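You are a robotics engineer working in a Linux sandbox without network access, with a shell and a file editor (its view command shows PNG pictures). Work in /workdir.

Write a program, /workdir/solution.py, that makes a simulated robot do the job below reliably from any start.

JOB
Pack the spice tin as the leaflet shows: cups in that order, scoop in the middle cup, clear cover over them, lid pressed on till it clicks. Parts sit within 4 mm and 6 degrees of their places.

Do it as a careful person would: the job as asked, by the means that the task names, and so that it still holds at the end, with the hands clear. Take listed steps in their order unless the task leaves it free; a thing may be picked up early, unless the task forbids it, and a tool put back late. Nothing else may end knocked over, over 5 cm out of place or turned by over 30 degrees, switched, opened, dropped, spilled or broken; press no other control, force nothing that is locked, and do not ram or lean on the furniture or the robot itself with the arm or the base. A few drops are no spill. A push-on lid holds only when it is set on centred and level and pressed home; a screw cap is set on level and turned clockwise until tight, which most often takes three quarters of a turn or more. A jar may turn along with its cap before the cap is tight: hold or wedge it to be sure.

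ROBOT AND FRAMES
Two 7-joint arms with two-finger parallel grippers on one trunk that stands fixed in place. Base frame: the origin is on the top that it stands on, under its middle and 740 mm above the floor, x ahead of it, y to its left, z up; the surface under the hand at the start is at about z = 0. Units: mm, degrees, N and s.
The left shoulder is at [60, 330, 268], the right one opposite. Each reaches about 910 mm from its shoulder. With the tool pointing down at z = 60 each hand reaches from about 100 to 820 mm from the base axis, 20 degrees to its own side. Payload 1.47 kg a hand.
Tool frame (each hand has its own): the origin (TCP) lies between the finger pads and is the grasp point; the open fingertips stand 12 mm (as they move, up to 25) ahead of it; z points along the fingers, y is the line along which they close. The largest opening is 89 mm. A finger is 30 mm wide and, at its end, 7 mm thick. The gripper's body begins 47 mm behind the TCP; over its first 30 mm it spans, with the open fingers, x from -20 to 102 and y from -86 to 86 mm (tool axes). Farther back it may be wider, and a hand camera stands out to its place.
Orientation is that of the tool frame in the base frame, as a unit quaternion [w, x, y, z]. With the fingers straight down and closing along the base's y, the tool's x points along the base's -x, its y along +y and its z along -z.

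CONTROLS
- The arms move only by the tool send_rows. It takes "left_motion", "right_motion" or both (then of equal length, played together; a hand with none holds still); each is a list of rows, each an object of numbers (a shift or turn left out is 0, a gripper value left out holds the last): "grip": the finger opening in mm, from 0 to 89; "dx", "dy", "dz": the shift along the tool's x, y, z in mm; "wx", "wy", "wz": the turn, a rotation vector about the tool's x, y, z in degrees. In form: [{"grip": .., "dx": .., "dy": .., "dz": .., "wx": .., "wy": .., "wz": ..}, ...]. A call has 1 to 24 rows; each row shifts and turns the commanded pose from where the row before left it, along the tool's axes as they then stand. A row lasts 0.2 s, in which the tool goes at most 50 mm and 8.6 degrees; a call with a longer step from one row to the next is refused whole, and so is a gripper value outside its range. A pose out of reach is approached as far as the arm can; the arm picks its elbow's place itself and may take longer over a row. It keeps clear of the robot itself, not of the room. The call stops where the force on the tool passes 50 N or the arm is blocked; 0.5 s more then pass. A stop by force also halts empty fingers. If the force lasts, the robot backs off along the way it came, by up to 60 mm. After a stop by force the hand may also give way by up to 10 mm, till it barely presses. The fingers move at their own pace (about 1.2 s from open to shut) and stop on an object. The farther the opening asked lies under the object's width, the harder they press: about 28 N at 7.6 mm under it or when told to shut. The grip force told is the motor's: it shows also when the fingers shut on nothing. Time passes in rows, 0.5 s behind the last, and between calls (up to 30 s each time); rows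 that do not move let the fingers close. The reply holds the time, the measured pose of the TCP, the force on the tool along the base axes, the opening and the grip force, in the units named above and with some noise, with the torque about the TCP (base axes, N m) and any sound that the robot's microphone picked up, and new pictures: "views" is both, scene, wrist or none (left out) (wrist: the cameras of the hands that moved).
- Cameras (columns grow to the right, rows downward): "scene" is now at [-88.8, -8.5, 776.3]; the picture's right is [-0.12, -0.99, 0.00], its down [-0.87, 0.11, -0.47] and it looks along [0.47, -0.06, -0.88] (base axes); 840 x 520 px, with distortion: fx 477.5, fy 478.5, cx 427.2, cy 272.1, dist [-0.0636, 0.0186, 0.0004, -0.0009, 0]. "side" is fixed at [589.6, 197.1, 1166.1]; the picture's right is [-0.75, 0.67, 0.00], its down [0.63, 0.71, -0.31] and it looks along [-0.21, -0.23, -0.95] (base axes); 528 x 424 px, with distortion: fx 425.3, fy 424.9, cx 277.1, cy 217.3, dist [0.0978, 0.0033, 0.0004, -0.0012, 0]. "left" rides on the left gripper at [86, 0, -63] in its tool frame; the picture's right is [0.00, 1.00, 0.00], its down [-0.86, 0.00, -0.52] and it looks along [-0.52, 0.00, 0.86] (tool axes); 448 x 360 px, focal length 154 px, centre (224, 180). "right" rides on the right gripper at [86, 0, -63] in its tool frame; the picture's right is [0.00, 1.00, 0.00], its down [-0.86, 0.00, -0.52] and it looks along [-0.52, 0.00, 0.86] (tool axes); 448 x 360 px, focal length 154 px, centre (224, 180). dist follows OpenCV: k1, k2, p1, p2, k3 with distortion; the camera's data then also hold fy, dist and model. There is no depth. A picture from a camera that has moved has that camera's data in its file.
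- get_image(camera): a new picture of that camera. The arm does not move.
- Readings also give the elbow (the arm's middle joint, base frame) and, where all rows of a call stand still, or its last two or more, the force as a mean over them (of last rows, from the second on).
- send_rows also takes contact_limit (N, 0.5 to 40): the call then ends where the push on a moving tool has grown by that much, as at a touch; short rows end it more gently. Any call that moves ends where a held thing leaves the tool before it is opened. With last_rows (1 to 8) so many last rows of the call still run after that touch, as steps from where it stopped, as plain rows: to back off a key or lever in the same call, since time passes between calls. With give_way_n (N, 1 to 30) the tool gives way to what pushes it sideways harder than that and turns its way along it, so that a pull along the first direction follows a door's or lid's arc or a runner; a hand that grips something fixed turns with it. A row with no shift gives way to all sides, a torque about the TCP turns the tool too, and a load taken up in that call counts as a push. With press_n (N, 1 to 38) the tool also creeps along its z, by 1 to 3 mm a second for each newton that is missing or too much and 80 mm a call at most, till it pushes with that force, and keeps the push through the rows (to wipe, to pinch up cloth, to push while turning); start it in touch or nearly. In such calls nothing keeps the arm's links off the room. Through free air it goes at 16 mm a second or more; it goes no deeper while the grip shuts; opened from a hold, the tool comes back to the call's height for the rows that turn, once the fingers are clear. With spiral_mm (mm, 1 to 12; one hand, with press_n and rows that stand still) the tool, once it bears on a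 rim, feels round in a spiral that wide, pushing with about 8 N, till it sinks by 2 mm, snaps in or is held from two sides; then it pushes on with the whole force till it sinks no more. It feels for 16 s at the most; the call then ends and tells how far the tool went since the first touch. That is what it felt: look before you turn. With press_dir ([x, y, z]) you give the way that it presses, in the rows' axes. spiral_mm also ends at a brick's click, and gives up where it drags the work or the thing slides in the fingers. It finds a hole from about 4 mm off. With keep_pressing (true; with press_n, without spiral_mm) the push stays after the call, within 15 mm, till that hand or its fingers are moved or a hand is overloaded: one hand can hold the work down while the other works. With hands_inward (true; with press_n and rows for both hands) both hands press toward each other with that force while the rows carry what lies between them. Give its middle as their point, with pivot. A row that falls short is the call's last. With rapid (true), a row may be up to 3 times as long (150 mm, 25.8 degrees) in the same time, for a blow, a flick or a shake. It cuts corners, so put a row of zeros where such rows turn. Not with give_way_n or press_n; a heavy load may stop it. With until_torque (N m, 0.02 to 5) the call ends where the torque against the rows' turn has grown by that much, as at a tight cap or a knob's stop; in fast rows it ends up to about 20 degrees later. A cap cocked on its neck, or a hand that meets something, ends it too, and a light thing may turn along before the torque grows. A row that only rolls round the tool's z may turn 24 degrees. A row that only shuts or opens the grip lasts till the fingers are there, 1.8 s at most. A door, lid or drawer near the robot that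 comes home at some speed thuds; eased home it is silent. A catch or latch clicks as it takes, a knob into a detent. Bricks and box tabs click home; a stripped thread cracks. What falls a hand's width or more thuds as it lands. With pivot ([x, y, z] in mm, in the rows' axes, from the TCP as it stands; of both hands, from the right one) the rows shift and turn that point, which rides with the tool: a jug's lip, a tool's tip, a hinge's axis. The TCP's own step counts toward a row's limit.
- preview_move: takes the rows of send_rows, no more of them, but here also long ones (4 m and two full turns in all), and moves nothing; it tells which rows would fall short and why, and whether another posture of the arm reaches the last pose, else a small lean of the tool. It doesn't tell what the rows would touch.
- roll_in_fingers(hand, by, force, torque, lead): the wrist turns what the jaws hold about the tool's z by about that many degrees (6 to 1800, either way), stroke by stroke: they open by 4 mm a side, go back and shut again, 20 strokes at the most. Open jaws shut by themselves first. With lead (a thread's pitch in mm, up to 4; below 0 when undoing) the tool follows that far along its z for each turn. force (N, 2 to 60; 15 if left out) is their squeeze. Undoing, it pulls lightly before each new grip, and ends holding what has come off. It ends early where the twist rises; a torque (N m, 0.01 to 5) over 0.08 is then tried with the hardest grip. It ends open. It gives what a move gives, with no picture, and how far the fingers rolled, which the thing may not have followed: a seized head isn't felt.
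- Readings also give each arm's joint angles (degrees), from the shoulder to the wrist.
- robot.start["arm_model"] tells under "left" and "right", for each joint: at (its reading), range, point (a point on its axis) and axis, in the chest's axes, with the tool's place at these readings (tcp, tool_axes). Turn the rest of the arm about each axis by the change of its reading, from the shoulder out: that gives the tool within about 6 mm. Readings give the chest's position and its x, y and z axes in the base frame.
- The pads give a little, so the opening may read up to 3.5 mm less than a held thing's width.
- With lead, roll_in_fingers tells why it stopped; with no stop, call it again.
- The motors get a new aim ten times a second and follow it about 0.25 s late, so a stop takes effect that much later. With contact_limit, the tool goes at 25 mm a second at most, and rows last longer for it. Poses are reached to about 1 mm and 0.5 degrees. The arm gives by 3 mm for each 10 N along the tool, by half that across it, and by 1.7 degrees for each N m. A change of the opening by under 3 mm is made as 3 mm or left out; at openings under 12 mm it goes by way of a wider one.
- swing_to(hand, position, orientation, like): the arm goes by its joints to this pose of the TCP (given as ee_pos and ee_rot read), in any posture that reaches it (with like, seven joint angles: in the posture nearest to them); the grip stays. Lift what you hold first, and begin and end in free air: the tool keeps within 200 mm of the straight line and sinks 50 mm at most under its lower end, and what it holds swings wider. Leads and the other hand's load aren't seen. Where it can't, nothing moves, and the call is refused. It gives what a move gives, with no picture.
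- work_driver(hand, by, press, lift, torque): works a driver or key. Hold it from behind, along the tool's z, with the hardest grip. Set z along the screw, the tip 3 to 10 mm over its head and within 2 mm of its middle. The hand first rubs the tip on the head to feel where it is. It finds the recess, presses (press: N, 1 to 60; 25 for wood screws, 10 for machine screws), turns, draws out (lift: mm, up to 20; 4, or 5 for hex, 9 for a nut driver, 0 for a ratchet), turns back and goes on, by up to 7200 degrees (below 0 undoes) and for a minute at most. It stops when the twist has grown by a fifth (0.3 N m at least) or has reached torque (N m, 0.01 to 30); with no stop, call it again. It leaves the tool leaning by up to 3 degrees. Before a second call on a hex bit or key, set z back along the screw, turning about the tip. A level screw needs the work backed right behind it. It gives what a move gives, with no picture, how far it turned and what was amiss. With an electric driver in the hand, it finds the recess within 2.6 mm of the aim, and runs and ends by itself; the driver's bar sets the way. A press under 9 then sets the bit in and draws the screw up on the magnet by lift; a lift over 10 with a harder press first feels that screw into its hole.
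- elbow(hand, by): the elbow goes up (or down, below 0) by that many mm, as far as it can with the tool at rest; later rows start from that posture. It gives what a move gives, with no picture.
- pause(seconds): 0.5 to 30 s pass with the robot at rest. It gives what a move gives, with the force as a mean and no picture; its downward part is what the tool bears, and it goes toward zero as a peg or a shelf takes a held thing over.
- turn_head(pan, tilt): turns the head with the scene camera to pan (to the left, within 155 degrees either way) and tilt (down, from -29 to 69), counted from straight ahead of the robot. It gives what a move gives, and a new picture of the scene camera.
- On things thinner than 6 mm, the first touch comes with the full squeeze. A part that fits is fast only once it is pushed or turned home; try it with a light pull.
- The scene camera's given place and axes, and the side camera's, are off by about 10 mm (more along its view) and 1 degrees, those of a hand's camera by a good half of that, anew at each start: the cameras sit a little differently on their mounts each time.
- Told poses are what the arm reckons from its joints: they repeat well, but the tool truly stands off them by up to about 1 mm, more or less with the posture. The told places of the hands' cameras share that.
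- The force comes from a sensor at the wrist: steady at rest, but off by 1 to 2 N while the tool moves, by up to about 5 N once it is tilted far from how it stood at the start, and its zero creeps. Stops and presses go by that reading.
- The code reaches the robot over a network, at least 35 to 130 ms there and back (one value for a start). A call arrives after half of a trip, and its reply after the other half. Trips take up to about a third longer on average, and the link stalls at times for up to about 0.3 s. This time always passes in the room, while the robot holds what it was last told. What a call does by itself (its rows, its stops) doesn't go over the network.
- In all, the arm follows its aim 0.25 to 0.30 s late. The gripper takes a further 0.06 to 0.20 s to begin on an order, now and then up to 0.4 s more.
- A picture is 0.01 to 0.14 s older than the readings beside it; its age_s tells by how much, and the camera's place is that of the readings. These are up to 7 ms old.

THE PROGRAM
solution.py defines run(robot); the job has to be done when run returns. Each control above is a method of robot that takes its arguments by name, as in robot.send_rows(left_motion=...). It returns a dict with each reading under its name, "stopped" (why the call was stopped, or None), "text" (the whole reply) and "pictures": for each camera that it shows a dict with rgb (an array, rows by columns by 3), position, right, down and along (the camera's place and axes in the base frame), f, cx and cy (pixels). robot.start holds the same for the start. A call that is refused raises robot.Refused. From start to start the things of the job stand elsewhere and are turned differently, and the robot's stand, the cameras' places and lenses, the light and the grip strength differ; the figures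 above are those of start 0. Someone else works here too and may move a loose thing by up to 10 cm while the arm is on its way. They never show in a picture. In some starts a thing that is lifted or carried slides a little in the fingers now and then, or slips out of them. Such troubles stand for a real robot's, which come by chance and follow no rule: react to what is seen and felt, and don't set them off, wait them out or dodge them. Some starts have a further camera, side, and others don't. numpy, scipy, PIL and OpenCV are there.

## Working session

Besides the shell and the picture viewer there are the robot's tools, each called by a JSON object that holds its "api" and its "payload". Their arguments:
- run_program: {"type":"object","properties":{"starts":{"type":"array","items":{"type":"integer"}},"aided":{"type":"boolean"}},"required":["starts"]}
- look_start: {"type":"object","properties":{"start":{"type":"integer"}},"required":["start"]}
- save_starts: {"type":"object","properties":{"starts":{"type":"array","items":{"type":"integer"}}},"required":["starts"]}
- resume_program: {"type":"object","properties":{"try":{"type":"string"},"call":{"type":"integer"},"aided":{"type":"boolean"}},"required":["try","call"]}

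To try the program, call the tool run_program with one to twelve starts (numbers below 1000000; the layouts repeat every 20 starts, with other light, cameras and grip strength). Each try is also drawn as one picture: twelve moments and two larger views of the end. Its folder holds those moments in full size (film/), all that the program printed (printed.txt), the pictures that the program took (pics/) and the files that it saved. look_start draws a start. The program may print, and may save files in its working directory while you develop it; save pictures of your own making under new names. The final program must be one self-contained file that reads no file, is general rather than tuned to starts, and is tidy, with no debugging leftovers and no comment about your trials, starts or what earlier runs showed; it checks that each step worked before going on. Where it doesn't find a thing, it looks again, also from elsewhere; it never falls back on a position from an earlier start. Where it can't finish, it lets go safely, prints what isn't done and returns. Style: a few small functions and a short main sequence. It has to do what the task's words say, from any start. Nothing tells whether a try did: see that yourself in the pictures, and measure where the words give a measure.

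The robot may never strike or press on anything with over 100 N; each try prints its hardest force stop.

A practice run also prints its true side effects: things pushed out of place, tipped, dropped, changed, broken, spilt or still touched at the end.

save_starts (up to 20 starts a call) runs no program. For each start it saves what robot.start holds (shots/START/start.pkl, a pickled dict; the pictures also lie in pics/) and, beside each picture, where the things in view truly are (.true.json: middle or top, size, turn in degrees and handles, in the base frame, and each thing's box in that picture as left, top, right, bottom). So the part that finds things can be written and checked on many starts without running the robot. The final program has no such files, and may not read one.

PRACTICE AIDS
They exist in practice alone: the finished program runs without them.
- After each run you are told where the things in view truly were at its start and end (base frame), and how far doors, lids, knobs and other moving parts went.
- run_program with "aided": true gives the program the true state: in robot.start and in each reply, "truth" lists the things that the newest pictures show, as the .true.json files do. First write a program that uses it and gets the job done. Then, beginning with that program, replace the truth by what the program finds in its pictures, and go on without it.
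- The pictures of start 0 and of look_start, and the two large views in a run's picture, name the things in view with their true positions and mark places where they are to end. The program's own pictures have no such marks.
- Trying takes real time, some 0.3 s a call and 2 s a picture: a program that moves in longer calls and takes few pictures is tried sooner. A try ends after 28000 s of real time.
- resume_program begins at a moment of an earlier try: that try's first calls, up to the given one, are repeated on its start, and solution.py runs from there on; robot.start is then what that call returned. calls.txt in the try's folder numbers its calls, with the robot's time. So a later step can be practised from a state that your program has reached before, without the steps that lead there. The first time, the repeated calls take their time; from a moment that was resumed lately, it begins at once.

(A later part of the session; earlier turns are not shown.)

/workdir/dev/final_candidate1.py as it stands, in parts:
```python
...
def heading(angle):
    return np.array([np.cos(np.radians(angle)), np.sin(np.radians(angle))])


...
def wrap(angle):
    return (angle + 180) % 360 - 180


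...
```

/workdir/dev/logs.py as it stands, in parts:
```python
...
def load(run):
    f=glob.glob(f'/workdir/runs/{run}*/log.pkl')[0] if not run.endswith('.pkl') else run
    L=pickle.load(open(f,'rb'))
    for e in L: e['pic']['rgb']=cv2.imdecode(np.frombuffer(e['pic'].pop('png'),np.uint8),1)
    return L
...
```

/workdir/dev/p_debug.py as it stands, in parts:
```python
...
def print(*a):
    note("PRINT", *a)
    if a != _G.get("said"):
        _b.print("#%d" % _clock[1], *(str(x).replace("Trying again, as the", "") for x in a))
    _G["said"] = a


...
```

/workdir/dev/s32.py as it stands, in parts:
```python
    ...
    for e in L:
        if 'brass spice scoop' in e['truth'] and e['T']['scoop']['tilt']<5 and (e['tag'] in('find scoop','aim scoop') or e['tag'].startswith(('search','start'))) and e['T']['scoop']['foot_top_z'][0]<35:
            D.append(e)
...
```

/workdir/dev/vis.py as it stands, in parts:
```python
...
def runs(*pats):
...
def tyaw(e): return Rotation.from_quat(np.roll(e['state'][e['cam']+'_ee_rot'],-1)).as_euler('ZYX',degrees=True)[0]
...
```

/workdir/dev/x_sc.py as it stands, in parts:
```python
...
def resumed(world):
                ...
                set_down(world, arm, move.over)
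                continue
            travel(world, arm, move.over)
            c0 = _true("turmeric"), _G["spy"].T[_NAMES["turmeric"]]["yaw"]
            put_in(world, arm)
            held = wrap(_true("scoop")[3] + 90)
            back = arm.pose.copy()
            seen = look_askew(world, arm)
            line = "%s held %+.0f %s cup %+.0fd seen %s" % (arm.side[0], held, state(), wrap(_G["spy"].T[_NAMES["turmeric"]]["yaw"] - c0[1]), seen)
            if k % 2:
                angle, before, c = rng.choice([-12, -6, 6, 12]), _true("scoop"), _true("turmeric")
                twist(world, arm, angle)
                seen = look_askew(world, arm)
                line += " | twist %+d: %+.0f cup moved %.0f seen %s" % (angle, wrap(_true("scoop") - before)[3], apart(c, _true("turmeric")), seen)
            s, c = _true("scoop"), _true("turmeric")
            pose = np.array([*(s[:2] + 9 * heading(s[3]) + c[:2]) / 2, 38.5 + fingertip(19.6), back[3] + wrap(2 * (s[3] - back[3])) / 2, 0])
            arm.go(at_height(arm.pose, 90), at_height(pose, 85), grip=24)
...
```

{"api": "run_program", "payload": {"starts": [143,144,145,146,147,148,149,150,151,152,153,154], "aided": false}}

```text
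start 143: the program ran to its end; ended at 1754 s after 1574 calls; force stops 0; side effects: none; picture: runs/064_start143/film.png
truly, at the start (base frame, mm): round spice tin middle [267.0, 1.0, 24.0], turned 91.0 degrees; turmeric cup middle [437.0, 104.0, 20.0], turned 26.0 degrees; chilli powder cup middle [477.0, 330.0, 20.0], turned -57.0 degrees; mustard seed cup middle [465.0, 1.0, 20.0], turned 49.0 degrees; urad dal cup middle [276.0, 298.0, 20.0], turned 17.0 degrees; cumin seed cup middle [221.0, 200.0, 20.0], turned 121.0 degrees; fennel seed cup middle [394.0, 238.0, 20.0], turned 31.0 degrees; red lentil cup middle [228.0, 397.0, 20.0], turned -50.0 degrees; brass spice scoop middle [133.0, -117.0, 6.0], turned 118.0 degrees; clear inner cover middle [450.0, 519.0, 8.0], turned 41.0 degrees; spice tin lid middle [366.0, -328.0, 24.0], turned -164.0 degrees; leaflet middle [641.0, 54.0, 133.0], turned -93.0 degrees
truly, at the end (base frame, mm): round spice tin middle [267.0, 1.0, 24.0], turned 91.0 degrees; turmeric cup middle [266.0, 0.0, 24.0], turned 28.0 degrees; chilli powder cup middle [323.0, 0.0, 24.0], turned -116.0 degrees; mustard seed cup middle [294.0, 50.0, 24.0], turned 49.0 degrees; urad dal cup middle [238.0, 49.0, 24.0], turned 17.0 degrees; cumin seed cup middle [210.0, -1.0, 24.0], turned 122.0 degrees; fennel seed cup middle [238.0, -49.0, 24.0], turned 33.0 degrees; red lentil cup middle [295.0, -50.0, 24.0], turned -110.0 degrees; brass spice scoop middle [265.0, 1.0, 36.0], turned -92.0 degrees; clear inner cover middle [450.0, 519.0, 8.0], turned 41.0 degrees; spice tin lid middle [366.0, -328.0, 24.0], turned -164.0 degrees
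Trying again, as the scoop is nowhere to be seen.
Trying again, as the scoop is nowhere to be seen.
Trying again, as the scoop is nowhere to be seen.
Trying again, as the scoop is nowhere to be seen.
Trying again, as the scoop is nowhere to be seen.
Trying again, as the scoop is nowhere to be seen.
Trying again, as the scoop is nowhere to be seen.
Trying again, as the scoop is nowhere to be seen.
Trying again, as the scoop is nowhere to be seen.
Trying again, as the scoop is nowhere to be seen.
Giving up, as the scoop does not get to its place. Not packed: scoop, cover, lid.

start 144: the program ran to its end; ended at 669 s after 548 calls; force stops 0; side effects: none; picture: runs/064_start144/film.png
truly, at the start (base frame, mm): round spice tin middle [215.0, 41.0, 24.0], turned -92.0 degrees; turmeric cup middle [451.0, -85.0, 20.0], turned 52.0 degrees; chilli powder cup middle [433.0, 328.0, 20.0], turned 159.0 degrees; mustard seed cup middle [228.0, -125.0, 20.0], turned 37.0 degrees; urad dal cup middle [199.0, 252.0, 20.0], turned -21.0 degrees; cumin seed cup middle [395.0, 117.0, 20.0], turned -154.0 degrees; fennel seed cup middle [327.0, 227.0, 20.0], turned 3.0 degrees; red lentil cup middle [366.0, 20.0, 20.0], turned -128.0 degrees; brass spice scoop middle [379.0, -82.0, 6.0], turned 116.0 degrees; clear inner cover middle [239.0, 496.0, 8.0], turned -165.0 degrees; spice tin lid middle [493.0, -368.0, 24.0], turned -154.0 degrees; leaflet middle [627.0, 134.0, 133.0], turned -83.0 degrees
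truly, at the end (base frame, mm): round spice tin middle [215.0, 41.0, 24.0], turned -92.0 degrees; turmeric cup middle [216.0, 41.0, 24.0], turned 55.0 degrees; chilli powder cup middle [273.0, 43.0, 24.0], turned 101.0 degrees; mustard seed cup middle [243.0, 91.0, 24.0], turned 34.0 degrees; urad dal cup middle [186.0, 92.0, 24.0], turned -23.0 degrees; cumin seed cup middle [156.0, 43.0, 24.0], turned -154.0 degrees; fennel seed cup middle [184.0, -9.0, 24.0], turned 6.0 degrees; red lentil cup middle [243.0, -8.0, 24.0], turned -142.0 degrees; brass spice scoop middle [276.0, 44.0, 36.0], turned 55.0 degrees; clear inner cover middle [239.0, 496.0, 8.0], turned -165.0 degrees; spice tin lid middle [493.0, -368.0, 24.0], turned -154.0 degrees
Trying again, as the scoop has left the fingers.
Trying again, as no hand gets a grip on it.
Trying again, as no hand gets a grip on it.
Trying again, as no hand gets a grip on it.
Trying again, as no hand gets a grip on it.
Trying again, as no hand gets a grip on it.
Trying again, as no hand gets a grip on it.
Trying again, as no hand gets a grip on it.
Trying again, as no hand gets a grip on it.
Trying again, as no hand gets a grip on it.
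Giving up, as the scoop does not get to its place. Not packed: scoop, cover, lid.

start 145: the program ran to its end; ended at 569 s after 453 calls; force stops 0; side effects: none; picture: runs/064_start145/film.png
truly, at the start (base frame, mm): round spice tin middle [332.0, 115.0, 24.0], turned -99.0 degrees; turmeric cup middle [123.0, 83.0, 20.0], turned -82.0 degrees; chilli powder cup middle [280.0, 335.0, 20.0], turned 100.0 degrees; mustard seed cup middle [304.0, -94.0, 20.0], turned -94.0 degrees; urad dal cup middle [136.0, 174.0, 20.0], turned 162.0 degrees; cumin seed cup middle [386.0, -117.0, 20.0], turned -75.0 degrees; fennel seed cup middle [487.0, 159.0, 20.0], turned -118.0 degrees; red lentil cup middle [435.0, 288.0, 20.0], turned 153.0 degrees; brass spice scoop middle [242.0, -162.0, 6.0], turned 129.0 degrees; clear inner cover middle [349.0, 544.0, 8.0], turned -64.0 degrees; spice tin lid middle [292.0, -314.0, 24.0], turned -10.0 degrees; leaflet middle [648.0, 134.0, 133.0], turned -90.0 degrees
truly, at the end (base frame, mm): round spice tin middle [332.0, 114.0, 24.0], turned -99.0 degrees; turmeric cup middle [332.0, 113.0, 24.0], turned -38.0 degrees; chilli powder cup middle [390.0, 113.0, 24.0], turned 41.0 degrees; mustard seed cup middle [361.0, 165.0, 24.0], turned -95.0 degrees; urad dal cup middle [303.0, 163.0, 24.0], turned 89.0 degrees; cumin seed cup middle [275.0, 116.0, 24.0], turned -78.0 degrees; fennel seed cup middle [304.0, 65.0, 24.0], turned -88.0 degrees; red lentil cup middle [361.0, 65.0, 24.0], turned 169.0 degrees; brass spice scoop middle [332.0, 113.0, 36.0], turned -91.0 degrees; clear inner cover middle [333.0, 115.0, 52.0], turned -62.0 degrees; spice tin lid middle [332.0, 114.0, 63.0],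 turned -10.0 degrees
Trying again, as the fennel has been moved.

start 146: the program ran to its end; ended at 575 s after 441 calls; force stops 0; side effects: none; picture: runs/064_start146/film.png
truly, at the start (base frame, mm): round spice tin middle [384.0, 35.0, 24.0], turned 16.0 degrees; turmeric cup middle [172.0, -38.0, 20.0], turned -26.0 degrees; chilli powder cup middle [277.0, 492.0, 20.0], turned 30.0 degrees; mustard seed cup middle [230.0, 66.0, 20.0], turned -177.0 degrees; urad dal cup middle [456.0, 318.0, 20.0], turned -64.0 degrees; cumin seed cup middle [272.0, -153.0, 20.0], turned 140.0 degrees; fennel seed cup middle [362.0, 360.0, 20.0], turned 24.0 degrees; red lentil cup middle [162.0, 279.0, 20.0], turned -82.0 degrees; brass spice scoop middle [156.0, -255.0, 6.0], turned 64.0 degrees; clear inner cover middle [494.0, 565.0, 8.0], turned -160.0 degrees; spice tin lid middle [492.0, -286.0, 24.0], turned 163.0 degrees; leaflet middle [633.0, 116.0, 133.0], turned -88.0 degrees
truly, at the end (base frame, mm): round spice tin middle [382.0, 33.0, 24.0], turned 16.0 degrees; turmeric cup middle [382.0, 32.0, 24.0], turned -21.0 degrees; chilli powder cup middle [439.0, 35.0, 24.0], turned -78.0 degrees; mustard seed cup middle [410.0, 83.0, 24.0], turned -145.0 degrees; urad dal cup middle [353.0, 82.0, 24.0], turned -62.0 degrees; cumin seed cup middle [326.0, 33.0, 24.0], turned 140.0 degrees; fennel seed cup middle [355.0, -17.0, 24.0], turned 24.0 degrees; red lentil cup middle [411.0, -17.0, 24.0], turned -83.0 degrees; brass spice scoop middle [382.0, 32.0, 36.0], turned -91.0 degrees; clear inner cover middle [382.0, 34.0, 52.0], turned -159.0 degrees; spice tin lid middle [382.0, 33.0, 63.0], turned 162.0 degrees
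Trying again, as the turmeric has been moved.

start 147: the program ran to its end; ended at 633 s after 475 calls; force stops 0; side effects: none; picture: runs/064_start147/film.png
truly, at the start (base frame, mm): round spice tin middle [332.0, 82.0, 24.0], turned -85.0 degrees; turmeric cup middle [484.0, 45.0, 20.0], turned -36.0 degrees; chilli powder cup middle [228.0, 226.0, 20.0], turned -82.0 degrees; mustard seed cup middle [182.0, -212.0, 20.0], turned -144.0 degrees; urad dal cup middle [169.0, 6.0, 20.0], turned -93.0 degrees; cumin seed cup middle [389.0, -81.0, 20.0], turned 159.0 degrees; fennel seed cup middle [454.0, 325.0, 20.0], turned 77.0 degrees; red lentil cup middle [275.0, 381.0, 20.0], turned -37.0 degrees; brass spice scoop middle [250.0, -235.0, 6.0], turned -84.0 degrees; clear inner cover middle [476.0, 504.0, 8.0], turned 145.0 degrees; spice tin lid middle [507.0, -319.0, 24.0], turned 77.0 degrees; leaflet middle [639.0, 100.0, 133.0], turned -90.0 degrees
truly, at the end (base frame, mm): round spice tin middle [331.0, 80.0, 24.0], turned -86.0 degrees; turmeric cup middle [331.0, 79.0, 24.0], turned -37.0 degrees; chilli powder cup middle [388.0, 80.0, 24.0], turned -143.0 degrees; mustard seed cup middle [360.0, 131.0, 24.0], turned -147.0 degrees; urad dal cup middle [303.0, 128.0, 24.0], turned -92.0 degrees; cumin seed cup middle [275.0, 79.0, 24.0], turned 156.0 degrees; fennel seed cup middle [303.0, 31.0, 24.0], turned 78.0 degrees; red lentil cup middle [360.0, 28.0, 24.0], turned -34.0 degrees; brass spice scoop middle [332.0, 80.0, 36.0], turned -91.0 degrees; clear inner cover middle [333.0, 80.0, 52.0], turned 146.0 degrees; spice tin lid middle [331.0, 80.0, 63.0], turned 76.0 degrees

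start 148: the program ran to its end; ended at 535 s after 422 calls; force stops 0; side effects: none; picture: runs/064_start148/film.png
truly, at the start (base frame, mm): round spice tin middle [211.0, 93.0, 24.0], turned 1.0 degrees; turmeric cup middle [443.0, -119.0, 20.0], turned 75.0 degrees; chilli powder cup middle [59.0, 213.0, 20.0], turned -155.0 degrees; mustard seed cup middle [375.0, 20.0, 20.0], turned -144.0 degrees; urad dal cup middle [487.0, 299.0, 20.0], turned 155.0 degrees; cumin seed cup middle [382.0, 126.0, 20.0], turned 136.0 degrees; fennel seed cup middle [312.0, 283.0, 20.0], turned 168.0 degrees; red lentil cup middle [150.0, 456.0, 20.0], turned 11.0 degrees; brass spice scoop middle [182.0, -152.0, 6.0], turned -25.0 degrees; clear inner cover middle [521.0, 453.0, 8.0], turned 83.0 degrees; spice tin lid middle [420.0, -326.0, 24.0], turned 146.0 degrees; leaflet middle [646.0, 80.0, 133.0], turned -89.0 degrees
truly, at the end (base frame, mm): round spice tin middle [210.0, 91.0, 24.0], turned 1.0 degrees; turmeric cup middle [210.0, 90.0, 24.0], turned 76.0 degrees; chilli powder cup middle [267.0, 92.0, 24.0], turned -139.0 degrees; mustard seed cup middle [236.0, 142.0, 24.0], turned -145.0 degrees; urad dal cup middle [180.0, 140.0, 24.0], turned 154.0 degrees; cumin seed cup middle [152.0, 91.0, 24.0], turned 135.0 degrees; fennel seed cup middle [180.0, 41.0, 24.0], turned 167.0 degrees; red lentil cup middle [238.0, 40.0, 24.0], turned 12.0 degrees; brass spice scoop middle [210.0, 89.0, 36.0], turned -92.0 degrees; clear inner cover middle [209.0, 92.0, 52.0], turned 83.0 degrees; spice tin lid middle [210.0, 91.0, 63.0], turned 146.0 degrees

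start 149: the program ran to its end; ended at 696 s after 565 calls; force stops 0; side effects: none; picture: runs/064_start149/film.png
truly, at the start (base frame, mm): round spice tin middle [340.0, 50.0, 24.0], turned -90.0 degrees; turmeric cup middle [426.0, 199.0, 20.0], turned -13.0 degrees; chilli powder cup middle [197.0, 453.0, 20.0], turned -116.0 degrees; mustard seed cup middle [425.0, -161.0, 20.0], turned -137.0 degrees; urad dal cup middle [103.0, 76.0, 20.0], turned -132.0 degrees; cumin seed cup middle [189.0, -30.0, 20.0], turned -137.0 degrees; fennel seed cup middle [287.0, -124.0, 20.0], turned 17.0 degrees; red lentil cup middle [234.0, 193.0, 20.0], turned 153.0 degrees; brass spice scoop middle [414.0, -81.0, 6.0], turned 126.0 degrees; clear inner cover middle [461.0, 408.0, 8.0], turned -151.0 degrees; spice tin lid middle [400.0, -348.0, 24.0], turned -80.0 degrees; leaflet middle [639.0, 52.0, 133.0], turned -89.0 degrees
truly, at the end (base frame, mm): round spice tin middle [339.0, 48.0, 24.0], turned -90.0 degrees; turmeric cup middle [339.0, 47.0, 24.0], turned -11.0 degrees; chilli powder cup middle [396.0, 47.0, 24.0], turned 145.0 degrees; mustard seed cup middle [367.0, 100.0, 24.0], turned -138.0 degrees; urad dal cup middle [311.0, 97.0, 24.0], turned 171.0 degrees; cumin seed cup middle [281.0, 47.0, 24.0], turned -133.0 degrees; fennel seed cup middle [311.0, -2.0, 24.0], turned 15.0 degrees; red lentil cup middle [369.0, -2.0, 24.0], turned -161.0 degrees; brass spice scoop middle [340.0, 48.0, 36.0], turned -87.0 degrees; clear inner cover middle [341.0, 49.0, 52.0], turned -149.0 degrees; spice tin lid middle [339.0, 48.0, 63.0], turned -82.0 degrees
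Trying again, as the chilli has left the fingers.
Trying again, as the chilli has left the fingers.
Trying again, as the lid has left the fingers.

start 150: the program ran to its end; ended at 902 s after 691 calls; force stops 0; side effects: none; picture: runs/064_start150/film.png
truly, at the start (base frame, mm): round spice tin middle [324.0, -58.0, 24.0], turned -82.0 degrees; turmeric cup middle [133.0, -131.0, 20.0], turned -154.0 degrees; chilli powder cup middle [147.0, -34.0, 20.0], turned 49.0 degrees; mustard seed cup middle [273.0, -307.0, 20.0], turned 43.0 degrees; urad dal cup middle [85.0, 83.0, 20.0], turned -4.0 degrees; cumin seed cup middle [407.0, -260.0, 20.0], turned 173.0 degrees; fennel seed cup middle [237.0, 180.0, 20.0], turned 48.0 degrees; red lentil cup middle [23.0, 213.0, 20.0], turned 49.0 degrees; brass spice scoop middle [165.0, -316.0, 6.0], turned 160.0 degrees; clear inner cover middle [342.0, 384.0, 8.0], turned -129.0 degrees; spice tin lid middle [407.0, -525.0, 24.0], turned -140.0 degrees; leaflet middle [573.0, -63.0, 133.0], turned -93.0 degrees
truly, at the end (base frame, mm): round spice tin middle [322.0, -61.0, 24.0], turned -82.0 degrees; turmeric cup middle [321.0, -62.0, 24.0], turned -175.0 degrees; chilli powder cup middle [379.0, -61.0, 24.0], turned 180.0 degrees; mustard seed cup middle [349.0, -11.0, 24.0], turned 30.0 degrees; urad dal cup middle [292.0, -11.0, 24.0], turned -80.0 degrees; cumin seed cup middle [264.0, -62.0, 24.0], turned -141.0 degrees; fennel seed cup middle [292.0, -111.0, 24.0], turned 50.0 degrees; red lentil cup middle [351.0, -111.0, 24.0], turned -157.0 degrees; brass spice scoop middle [320.0, -63.0, 36.0], turned -91.0 degrees; clear inner cover middle [321.0, -61.0, 52.0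], turned -127.0 degrees; spice tin lid middle [322.0, -61.0, 63.0], turned -138.0 degrees
Trying again, as the lentil has left the fingers.
Trying again, as the chilli has left the fingers.
Trying again, as the chilli has left the fingers.
Trying again, as the fingers meet something beside the chilli.
Trying again, as the turmeric has left the fingers.
Trying again, as the lid does not click; the cover may ride on the rim.

start 151: the program ran to its end; ended at 2073 s after 1750 calls; force stops 0; side effects: dabba scoop on the floor; picture: runs/064_start151/film.png
truly, at the start (base frame, mm): round spice tin middle [289.0, 56.0, 24.0], turned -87.0 degrees; turmeric cup middle [126.0, -86.0, 20.0], turned 67.0 degrees; chilli powder cup middle [135.0, 123.0, 20.0], turned 114.0 degrees; mustard seed cup middle [190.0, -209.0, 20.0], turned -155.0 degrees; urad dal cup middle [44.0, 193.0, 20.0], turned -83.0 degrees; cumin seed cup middle [262.0, -364.0, 20.0], turned -59.0 degrees; fennel seed cup middle [443.0, 200.0, 20.0], turned -105.0 degrees; red lentil cup middle [264.0, 328.0, 20.0], turned -153.0 degrees; brass spice scoop middle [310.0, -83.0, 6.0], turned -78.0 degrees; clear inner cover middle [377.0, 470.0, 8.0], turned 0.0 degrees; spice tin lid middle [508.0, -295.0, 24.0], turned -100.0 degrees; leaflet middle [603.0, 76.0, 133.0], turned -90.0 degrees
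truly, at the end (base frame, mm): round spice tin middle [289.0, 56.0, 24.0], turned -87.0 degrees; turmeric cup middle [289.0, 56.0, 24.0], turned 58.0 degrees; chilli powder cup middle [345.0, 57.0, 24.0], turned 114.0 degrees; mustard seed cup middle [317.0, 106.0, 24.0], turned -155.0 degrees; urad dal cup middle [261.0, 105.0, 24.0], turned -86.0 degrees; cumin seed cup middle [231.0, 55.0, 24.0], turned -57.0 degrees; fennel seed cup middle [260.0, 7.0, 24.0], turned -104.0 degrees; red lentil cup middle [317.0, 6.0, 24.0], turned -153.0 degrees; brass spice scoop middle [270.0, -563.0, -734.0], turned -4.0 degrees; clear inner cover middle [377.0, 470.0, 8.0], turned 0.0 degrees; spice tin lid middle [508.0, -295.0, 24.0], turned -100.0 degrees
Trying again, as the turmeric has left the fingers.
Trying again, as the turmeric has been moved.
Trying again, as the scoop is nowhere to be seen.
Trying again, as the scoop is nowhere to be seen.
Trying again, as the scoop is nowhere to be seen.
Trying again, as the scoop is nowhere to be seen.
Trying again, as the scoop is nowhere to be seen.
Trying again, as the scoop is nowhere to be seen.
Trying again, as the scoop is nowhere to be seen.
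Trying again, as the scoop is nowhere to be seen.
Trying again, as the scoop is nowhere to be seen.
Trying again, as the scoop is nowhere to be seen.
Giving up, as the scoop does not get to its place. Not packed: scoop, cover, lid.

start 152: the program ran to its end; ended at 589 s after 441 calls; force stops 0; side effects: none; picture: runs/064_start152/film.png
truly, at the start (base frame, mm): round spice tin middle [339.0, 8.0, 24.0], turned -86.0 degrees; turmeric cup middle [177.0, 69.0, 20.0], turned -70.0 degrees; chilli powder cup middle [368.0, 231.0, 20.0], turned -123.0 degrees; mustard seed cup middle [168.0, -43.0, 20.0], turned 91.0 degrees; urad dal cup middle [333.0, 343.0, 20.0], turned -147.0 degrees; cumin seed cup middle [383.0, -157.0, 20.0], turned -12.0 degrees; fennel seed cup middle [216.0, 181.0, 20.0], turned -121.0 degrees; red lentil cup middle [247.0, 265.0, 20.0], turned 91.0 degrees; brass spice scoop middle [248.0, -274.0, 6.0], turned 121.0 degrees; clear inner cover middle [402.0, 518.0, 8.0], turned 106.0 degrees; spice tin lid middle [396.0, -364.0, 24.0], turned 93.0 degrees; leaflet middle [653.0, -38.0, 133.0], turned -89.0 degrees
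truly, at the end (base frame, mm): round spice tin middle [337.0, 6.0, 24.0], turned -86.0 degrees; turmeric cup middle [336.0, 6.0, 24.0], turned -69.0 degrees; chilli powder cup middle [393.0, 6.0, 24.0], turned -168.0 degrees; mustard seed cup middle [364.0, 57.0, 24.0], turned 89.0 degrees; urad dal cup middle [308.0, 54.0, 24.0], turned -146.0 degrees; cumin seed cup middle [279.0, 5.0, 24.0], turned -11.0 degrees; fennel seed cup middle [308.0, -43.0, 24.0], turned -120.0 degrees; red lentil cup middle [366.0, -43.0, 24.0], turned 74.0 degrees; brass spice scoop middle [337.0, 6.0, 36.0], turned -89.0 degrees; clear inner cover middle [336.0, 6.0, 52.0], turned 106.0 degrees; spice tin lid middle [337.0, 6.0, 63.0], turned 93.0 degrees

start 153: the program ran to its end; ended at 702 s after 526 calls; force stops 0; side effects: none; picture: runs/064_start153/film.png
truly, at the start (base frame, mm): round spice tin middle [387.0, 59.0, 24.0], turned 13.0 degrees; turmeric cup middle [128.0, 26.0, 20.0], turned 133.0 degrees; chilli powder cup middle [283.0, 305.0, 20.0], turned -82.0 degrees; mustard seed cup middle [425.0, -256.0, 20.0], turned 22.0 degrees; urad dal cup middle [119.0, 241.0, 20.0], turned 163.0 degrees; cumin seed cup middle [113.0, -172.0, 20.0], turned -161.0 degrees; fennel seed cup middle [490.0, 273.0, 20.0], turned 152.0 degrees; red lentil cup middle [209.0, 136.0, 20.0], turned 120.0 degrees; brass spice scoop middle [189.0, -170.0, 6.0], turned 25.0 degrees; clear inner cover middle [380.0, 501.0, 8.0], turned -126.0 degrees; spice tin lid middle [352.0, -471.0, 24.0], turned -98.0 degrees; leaflet middle [646.0, -25.0, 133.0], turned -88.0 degrees
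truly, at the end (base frame, mm): round spice tin middle [386.0, 58.0, 24.0], turned 13.0 degrees; turmeric cup middle [386.0, 57.0, 24.0], turned 138.0 degrees; chilli powder cup middle [443.0, 58.0, 24.0], turned -143.0 degrees; mustard seed cup middle [415.0, 108.0, 24.0], turned 23.0 degrees; urad dal cup middle [357.0, 107.0, 24.0], turned 163.0 degrees; cumin seed cup middle [329.0, 58.0, 24.0], turned -154.0 degrees; fennel seed cup middle [358.0, 8.0, 24.0], turned 152.0 degrees; red lentil cup middle [414.0, 8.0, 24.0], turned -180.0 degrees; brass spice scoop middle [385.0, 60.0, 36.0], turned -86.0 degrees; clear inner cover middle [386.0, 59.0, 52.0], turned -125.0 degrees; spice tin lid middle [386.0, 58.0, 63.0], turned -101.0 degrees
Trying again, as the chilli has left the fingers.
Trying again, as the lid has left the fingers.

start 154: the program ran to its end; ended at 591 s after 472 calls; force stops 0; side effects: none; picture: runs/064_start154/film.png
truly, at the start (base frame, mm): round spice tin middle [353.0, -220.0, 24.0], turned -88.0 degrees; turmeric cup middle [410.0, -383.0, 20.0], turned 25.0 degrees; chilli powder cup middle [468.0, -17.0, 20.0], turned -97.0 degrees; mustard seed cup middle [299.0, -406.0, 20.0], turned -177.0 degrees; urad dal cup middle [183.0, -80.0, 20.0], turned 140.0 degrees; cumin seed cup middle [141.0, -174.0, 20.0], turned 1.0 degrees; fennel seed cup middle [343.0, -42.0, 20.0], turned -153.0 degrees; red lentil cup middle [345.0, 139.0, 20.0], turned -43.0 degrees; brass spice scoop middle [267.0, -565.0, 6.0], turned 180.0 degrees; clear inner cover middle [197.0, 149.0, 8.0], turned -177.0 degrees; spice tin lid middle [483.0, -641.0, 24.0], turned -60.0 degrees; leaflet middle [636.0, -121.0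, 133.0], turned -85.0 degrees
truly, at the end (base frame, mm): round spice tin middle [351.0, -221.0, 24.0], turned -88.0 degrees; turmeric cup middle [350.0, -222.0, 24.0], turned 13.0 degrees; chilli powder cup middle [409.0, -221.0, 24.0], turned -67.0 degrees; mustard seed cup middle [378.0, -172.0, 24.0], turned -171.0 degrees; urad dal cup middle [323.0, -172.0, 24.0], turned 122.0 degrees; cumin seed cup middle [295.0, -222.0, 24.0], turned 28.0 degrees; fennel seed cup middle [320.0, -270.0, 24.0], turned -147.0 degrees; red lentil cup middle [380.0, -272.0, 24.0], turned -41.0 degrees; brass spice scoop middle [351.0, -224.0, 36.0], turned -91.0 degrees; clear inner cover middle [352.0, -221.0, 52.0], turned -176.0 degrees; spice tin lid middle [351.0, -221.0, 63.0], turned -60.0 degrees
Trying again, as the lentil does not go in.
```

```bash
cd /workdir; ls runs/064_start151 runs/064_start151/pics | head -30; ls runs/064_start151/pics | wc -l; cat runs/064_start151/pics/$(ls runs/064_start151/pics | grep json | head -20 | tail -1); echo; awk '$1>380 && $1<470' runs/064_start151/calls.txt | tr '\n' ';' | cut -c1-3000
```

```text
runs/064_start151:
calls.txt
film
film.png
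pics
printed.txt
solution.py

runs/064_start151/pics:
000_left.json
000_left.png
000_right.json
000_right.png
000_scene.json
000_scene.png
000_side.json
000_side.png
009_scene.json
009_scene.png
010_scene.json
010_scene.png
015_left.json
015_left.png
018_left.json
018_left.png
022_left.json
022_left.png
025_left.json
025_left.png
028_left.json
874
{"position": [262.1, 412.4, 198.2], "right": [1.0, 0.0007, -0.0059], "down": [0.0037, -0.8544, 0.5196], "along": [-0.0047, -0.5196, -0.8544], "f": 154.0, "cx": 224.0, "cy": 180.0, "age_s": 0.024}
381 482.8 s preview_move;382 482.9 s preview_move;383 485.1 s send_rows;384 485.1 s get_image;385 486.5 s send_rows;386 486.6 s get_image;387 487.8 s send_rows;388 489.6 s send_rows;389 491.0 s send_rows;390 492.5 s send_rows;391 492.6 s preview_move;392 493.8 s send_rows;393 499.1 s send_rows;394 500.3 s send_rows;395 501.3 s send_rows;396 502.5 s send_rows;397 503.4 s send_rows;398 504.4 s send_rows;399 506.4 s send_rows;400 506.4 s preview_move;401 508.0 s send_rows;402 508.0 s get_image;403 508.4 s preview_move;404 508.4 s preview_move;405 509.6 s send_rows;406 509.6 s get_image;407 511.0 s send_rows;408 511.1 s get_image;409 512.3 s send_rows;410 514.3 s send_rows;411 515.6 s send_rows;412 517.2 s send_rows;413 517.3 s preview_move;414 519.9 s send_rows;415 519.9 s get_image;416 520.9 s send_rows;417 521.0 s get_image;418 525.6 s send_rows;419 526.8 s send_rows;420 527.7 s send_rows;421 528.7 s send_rows;422 530.2 s send_rows;423 530.3 s preview_move;424 531.5 s send_rows;425 531.5 s get_image;426 531.9 s preview_move;427 533.4 s send_rows;428 533.5 s get_image;429 533.8 s preview_move;430 533.8 s preview_move;431 535.8 s send_rows;432 535.9 s get_image;433 537.3 s send_rows;434 537.3 s get_image;435 538.5 s send_rows;436 541.1 s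 send_rows;437 542.5 s send_rows;438 544.0 s send_rows;439 544.1 s preview_move;440 546.1 s send_rows;441 546.1 s get_image;442 547.1 s send_rows;443 547.1 s get_image;444 550.4 s send_rows;445 551.5 s send_rows;446 552.5 s send_rows;447 553.5 s send_rows;448 554.7 s send_rows;449 555.7 s send_rows;450 556.7 s send_rows;451 557.8 s send_rows;452 558.8 s send_rows;453 559.8 s send_rows;454 561.3 s send_rows;455 561.4 s preview_move;456 562.6 s send_rows;457 562.6 s get_image;458 573.6 s send_rows;459 573.6 s preview_move;460 579.0 s send_rows;461 580.8 s send_rows;462 581.7 s send_rows;463 583.3 s swing_to;464 584.3 s send_rows;465 584.3 s get_image;466 584.5 s get_image;467 584.6 s get_image;468 584.7 s preview_move;469 586.2 s send_rows;
```

View /workdir/runs/064_start151/film.png

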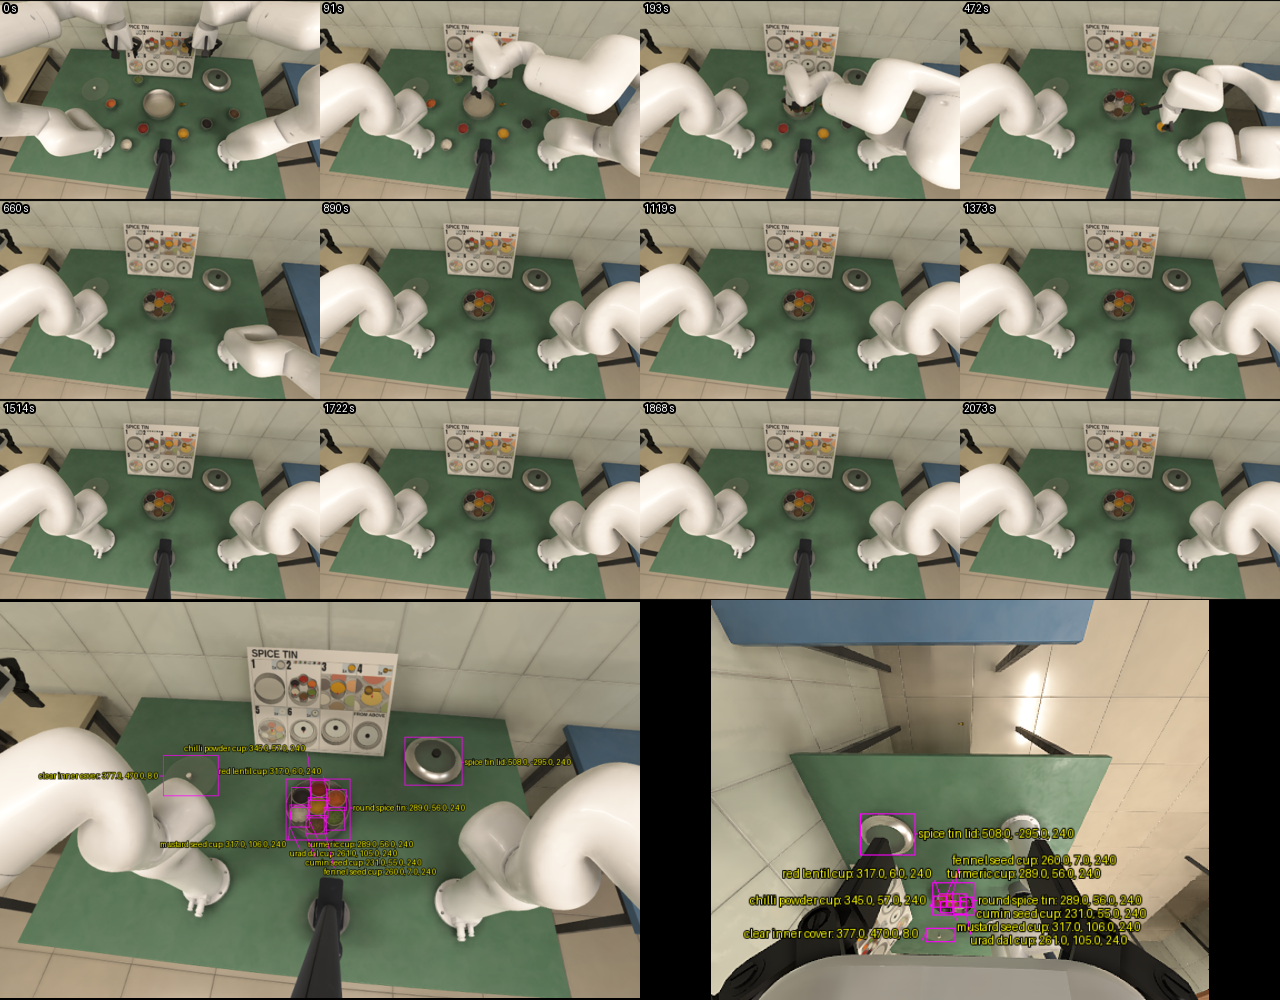

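```bash
cd /workdir; ls runs/064_start151/pics/*.png | awk -F/ '{print $NF}' | sort -n | awk -F_ '$1>=425 && $1<=620' | tr '\n' ' '; cat > dev/pm.py <<'EOF'
import sys,glob,cv2,numpy as np,json
run,scale,cols=sys.argv[1],float(sys.argv[2]),int(sys.argv[3]); ims=[]
crop=[int(x) for x in sys.argv[5].split(',')] if len(sys.argv)>5 else None
for c in sys.argv[4].split(','):
    f=sorted(glob.glob('/workdir/runs/%s/pics/%03d_*.png'%(run,int(c))))[0]
    im=cv2.imread(f); j=json.load(open(f[:-3]+'json'))
    if 'scene' in f: im=cv2.resize(im,(448,360))
    else: im=im[::-1,::-1]
    if crop: im=im[crop[1]:crop[3],crop[0]:crop[2]]
    im=cv2.resize(np.ascontiguousarray(im),None,fx=scale,fy=scale,interpolation=cv2.INTER_CUBIC)
    cv2.putText(im,'%s %s'%(f.split('/')[-1][:-4],np.round(j['position']).astype(int).tolist()),(4,14),0,0.45,(0,255,255),1); ims.append(im)
while len(ims)%cols: ims.append(ims[0]*0)
cv2.imwrite('/workdir/view/a.png',np.vstack([np.hstack(ims[i:i+cols]) for i in range(0,len(ims),cols)]))
EOF
python dev/pm.py 064_start151 1.1 3 434,441,443,457,465,467
```

```text
425_right.png 427_right.png 444_right.png 448_right.png 450_right.png 457_right.png 459_right.png 468_right.png 471_right.png 475_right.png 477_right.png 484_right.png 486_right.png 501_right.png 510_scene.png 511_left.png 512_right.png 515_left.png 518_left.png 521_left.png 530_right.png 533_right.png 536_right.png 546_left.png 553_scene.png 554_left.png 555_right.png 558_left.png 561_left.png 564_left.png 573_right.png 576_right.png 579_right.png 582_right.png 590_scene.png 591_left.png 592_right.png 595_left.png 598_left.png 601_left.png 610_right.png 613_right.png 616_right.png Traceback (most recent call last):
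  File "/workdir/dev/pm.py", line 5, in <module>
    f=sorted(glob.glob('/workdir/runs/%s/pics/%03d_*.png'%(run,int(c))))[0]
      ~~~~~~~~~~~~~~~~~~~~~~~~~~~~~~~~~~~~~~~~~~~~~~~~~~~~~~~~~~~~~~~~~~^^^
IndexError: list index out of range
```

View /workdir/view/a.png

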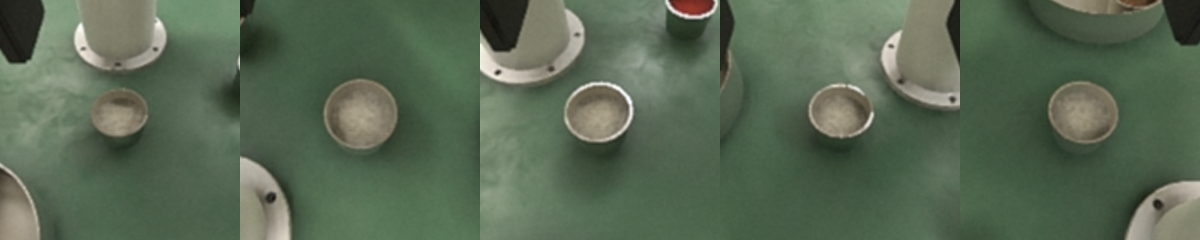

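```bash
cd /workdir; python dev/pm.py 064_start151 1.1 3 477,484,486,501,510,512
```

```text
(no output)
```

View /workdir/view/a.png

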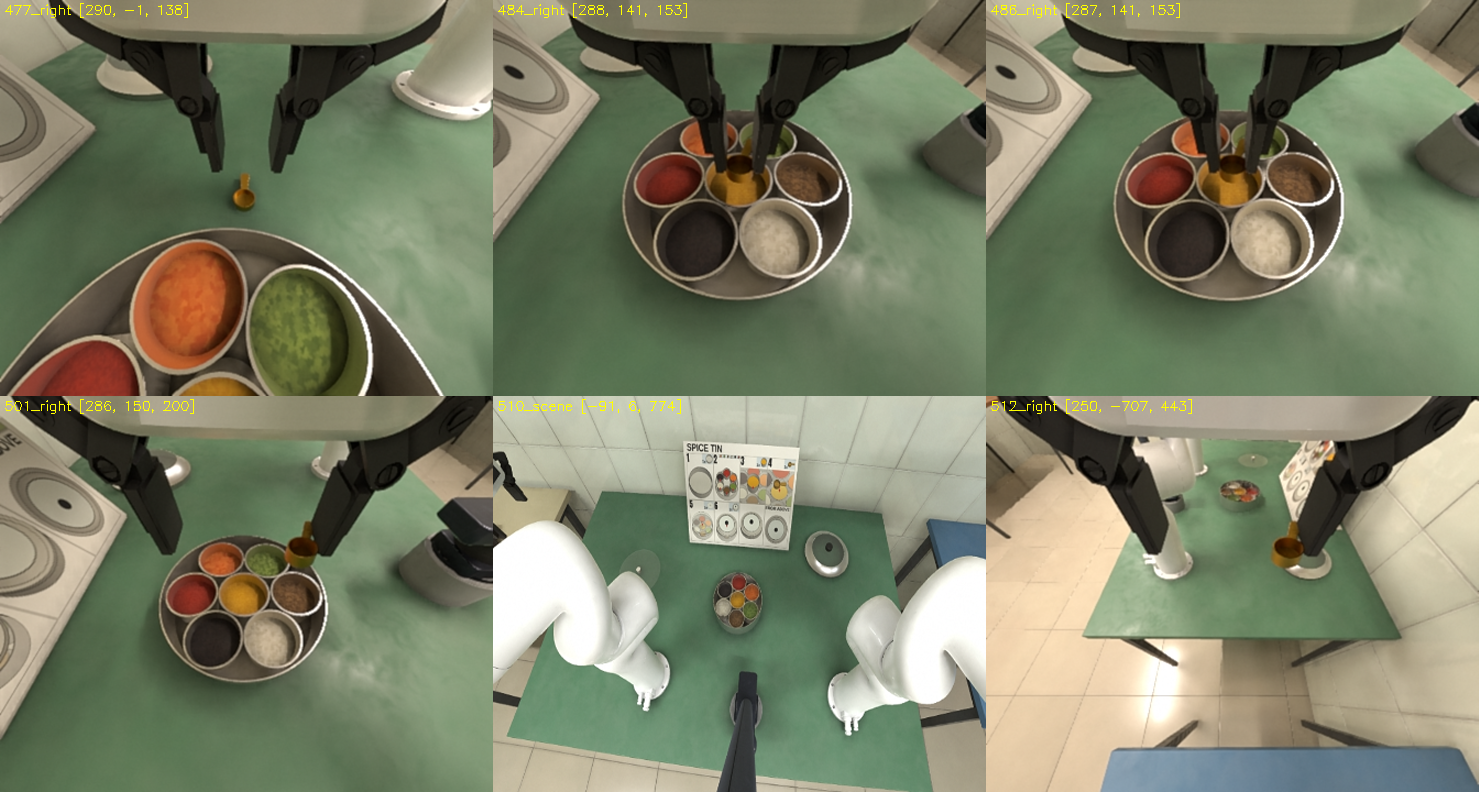

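```bash
cd /workdir; python dev/pm.py 064_start151 3.2 4 484,486,501,512 170,100,320,190; cp view/a.png view/b.png; for s in 143 144; do python - <<EOF
import glob,json,numpy as np
fs=sorted(glob.glob('/workdir/runs/064_start$s/pics/*.json'),key=lambda f:int(f.split('/')[-1].split('_')[0]))
out=[]
for f in fs:
    n=int(f.split('/')[-1].split('_')[0])
    if 340<n<520: out.append('%s%s'%(f.split('/')[-1][:5],np.round(json.load(open(f))['position']).astype(int).tolist()))
print($s,' '.join(out).replace(', ',','))
EOF
done
```

```text
143 345_r[266,97,199] 354_s[-89,8,776] 355_l[250,707,444] 356_r[250,-705,443] 359_l[300,647,354] 362_l[329,386,355] 365_l[324,136,356] 368_l[324,16,355] 376_r[329,-385,356] 380_r[300,-646,355] 383_r[492,-656,201] 390_s[-89,8,776] 391_l[251,707,443] 392_r[250,-706,443] 395_l[300,646,356] 398_l[330,387,356] 401_l[324,135,356] 404_l[324,16,356] 412_r[330,-384,356] 416_r[300,-646,354] 419_r[382,-529,200] 426_s[-89,8,776] 427_l[250,707,443] 428_r[250,-706,443] 431_l[300,648,356] 434_l[330,387,356] 437_l[323,136,356] 440_l[323,16,356] 448_r[330,-385,354] 451_r[299,-646,355] 459_r[311,-64,194] 462_r[293,-96,163] 465_r[375,36,163] 468_r[238,120,162] 471_r[158,-16,163] 475_r[180,13,200] 484_s[-89,8,776] 485_l[250,707,443] 486_r[250,-705,443] 489_l[301,648,355] 492_l[330,386,356] 495_l[324,135,356] 498_l[324,16,355] 506_r[330,-385,355] 509_r[300,-646,355] 512_r[491,-653,200]
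144 351_r[417,-158,173] 353_r[416,-159,138] 362_r[215,130,153] 364_r[214,129,154] 372_r[216,138,195] 375_r[113,8,162] 379_r[172,154,163] 382_r[317,94,163] 385_r[258,-52,163] 389_r[268,-17,200] 396_r[324,-31,195] 399_r[299,-69,163] 402_r[378,67,163] 405_r[241,144,163] 408_r[162,9,163] 412_r[184,37,200] 418_r[183,38,196] 422_r[162,8,162] 425_r[241,144,163] 428_r[377,66,163] 431_r[299,-70,163] 435_r[313,-37,200] 441_r[313,-37,195] 444_r[300,-70,163] 447_r[378,67,163] 451_r[240,144,163] 454_r[163,9,163] 458_r[184,36,200] 464_r[183,35,195] 467_r[162,9,163] 470_r[240,144,164] 473_r[376,67,162] 477_r[299,-70,163] 481_r[313,-38,200] 487_r[313,-38,195] 490_r[298,-70,164] 493_r[377,66,162] 496_r[241,145,163] 499_r[162,9,162] 503_r[183,37,200] 510_r[183,37,194] 513_r[161,9,164] 516_r[240,144,163] 519_r[377,67,163]
```

View /workdir/view/b.png

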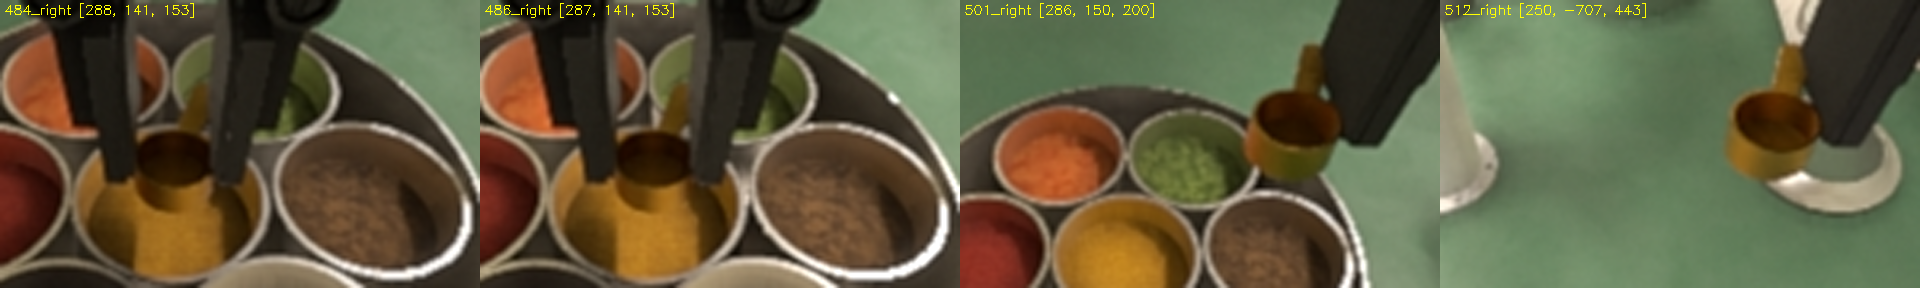

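```bash
cd /workdir/dev; cat > s54.py <<'EOF'
from vis import *
for b,L in runs(*sys.argv[1:]):
    prev=None
    for e in L:
        if e['cam']=='scene' or NAMES['scoop'] not in e['truth']: continue
        t=e['T']['scoop']; w=e['state'][e['cam']+'_width']
        rel=wrap(2*(t['yaw']-tyaw(e)))/2
        d=np.subtract(t['centre'],e['state'][e['cam']+'_ee_pos']); y=tyaw(e); loc=np.array([d[:2]@heading(y),d[:2]@heading(y+90)])
        if e['tag']=='aim scoop': prev=(rel,loc,abs(wrap(t['yaw']-y))<90)
        elif e['tag']=='align scoop' and prev:
            print(b,e['cam'],'handle to cam' if prev[2] else 'handle away  ','before %+.0f'%prev[0],prev[1].round(1),'held %+.0f'%rel,loc.round(1),'tilt',t['tilt'],'w',w,'dz %.1f'%d[2],'<<<' if abs(rel-prev[0])>4 else ''); prev=None
EOF
python s54.py '048*' '054*' '055*' '056*' '062*'; cd ..; python dev/pm.py 064_start143 3.2 4 328,330,345,475 150,100,300,230 2>&1 | tail -1; ls runs/064_start143/pics/*.png | awk -F/ '{print $NF}' | sort -n | awk -F_ '$1>=305 && $1<=350' | tr '\n' ' '
```

```text
IndexError: list index out of range
314_right.png 318_right.png 320_right.png 329_right.png 331_right.png 345_right.png Traceback (most recent call last):
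  File "/workdir/dev/s54.py", line 6, in <module>
    t=e['T']['scoop']; w=e['state'][e['cam']+'_width']
                         ~~~~~~~~~~^^^^^^^^^^^^^^^^^^^
KeyError: 'side_width'
```

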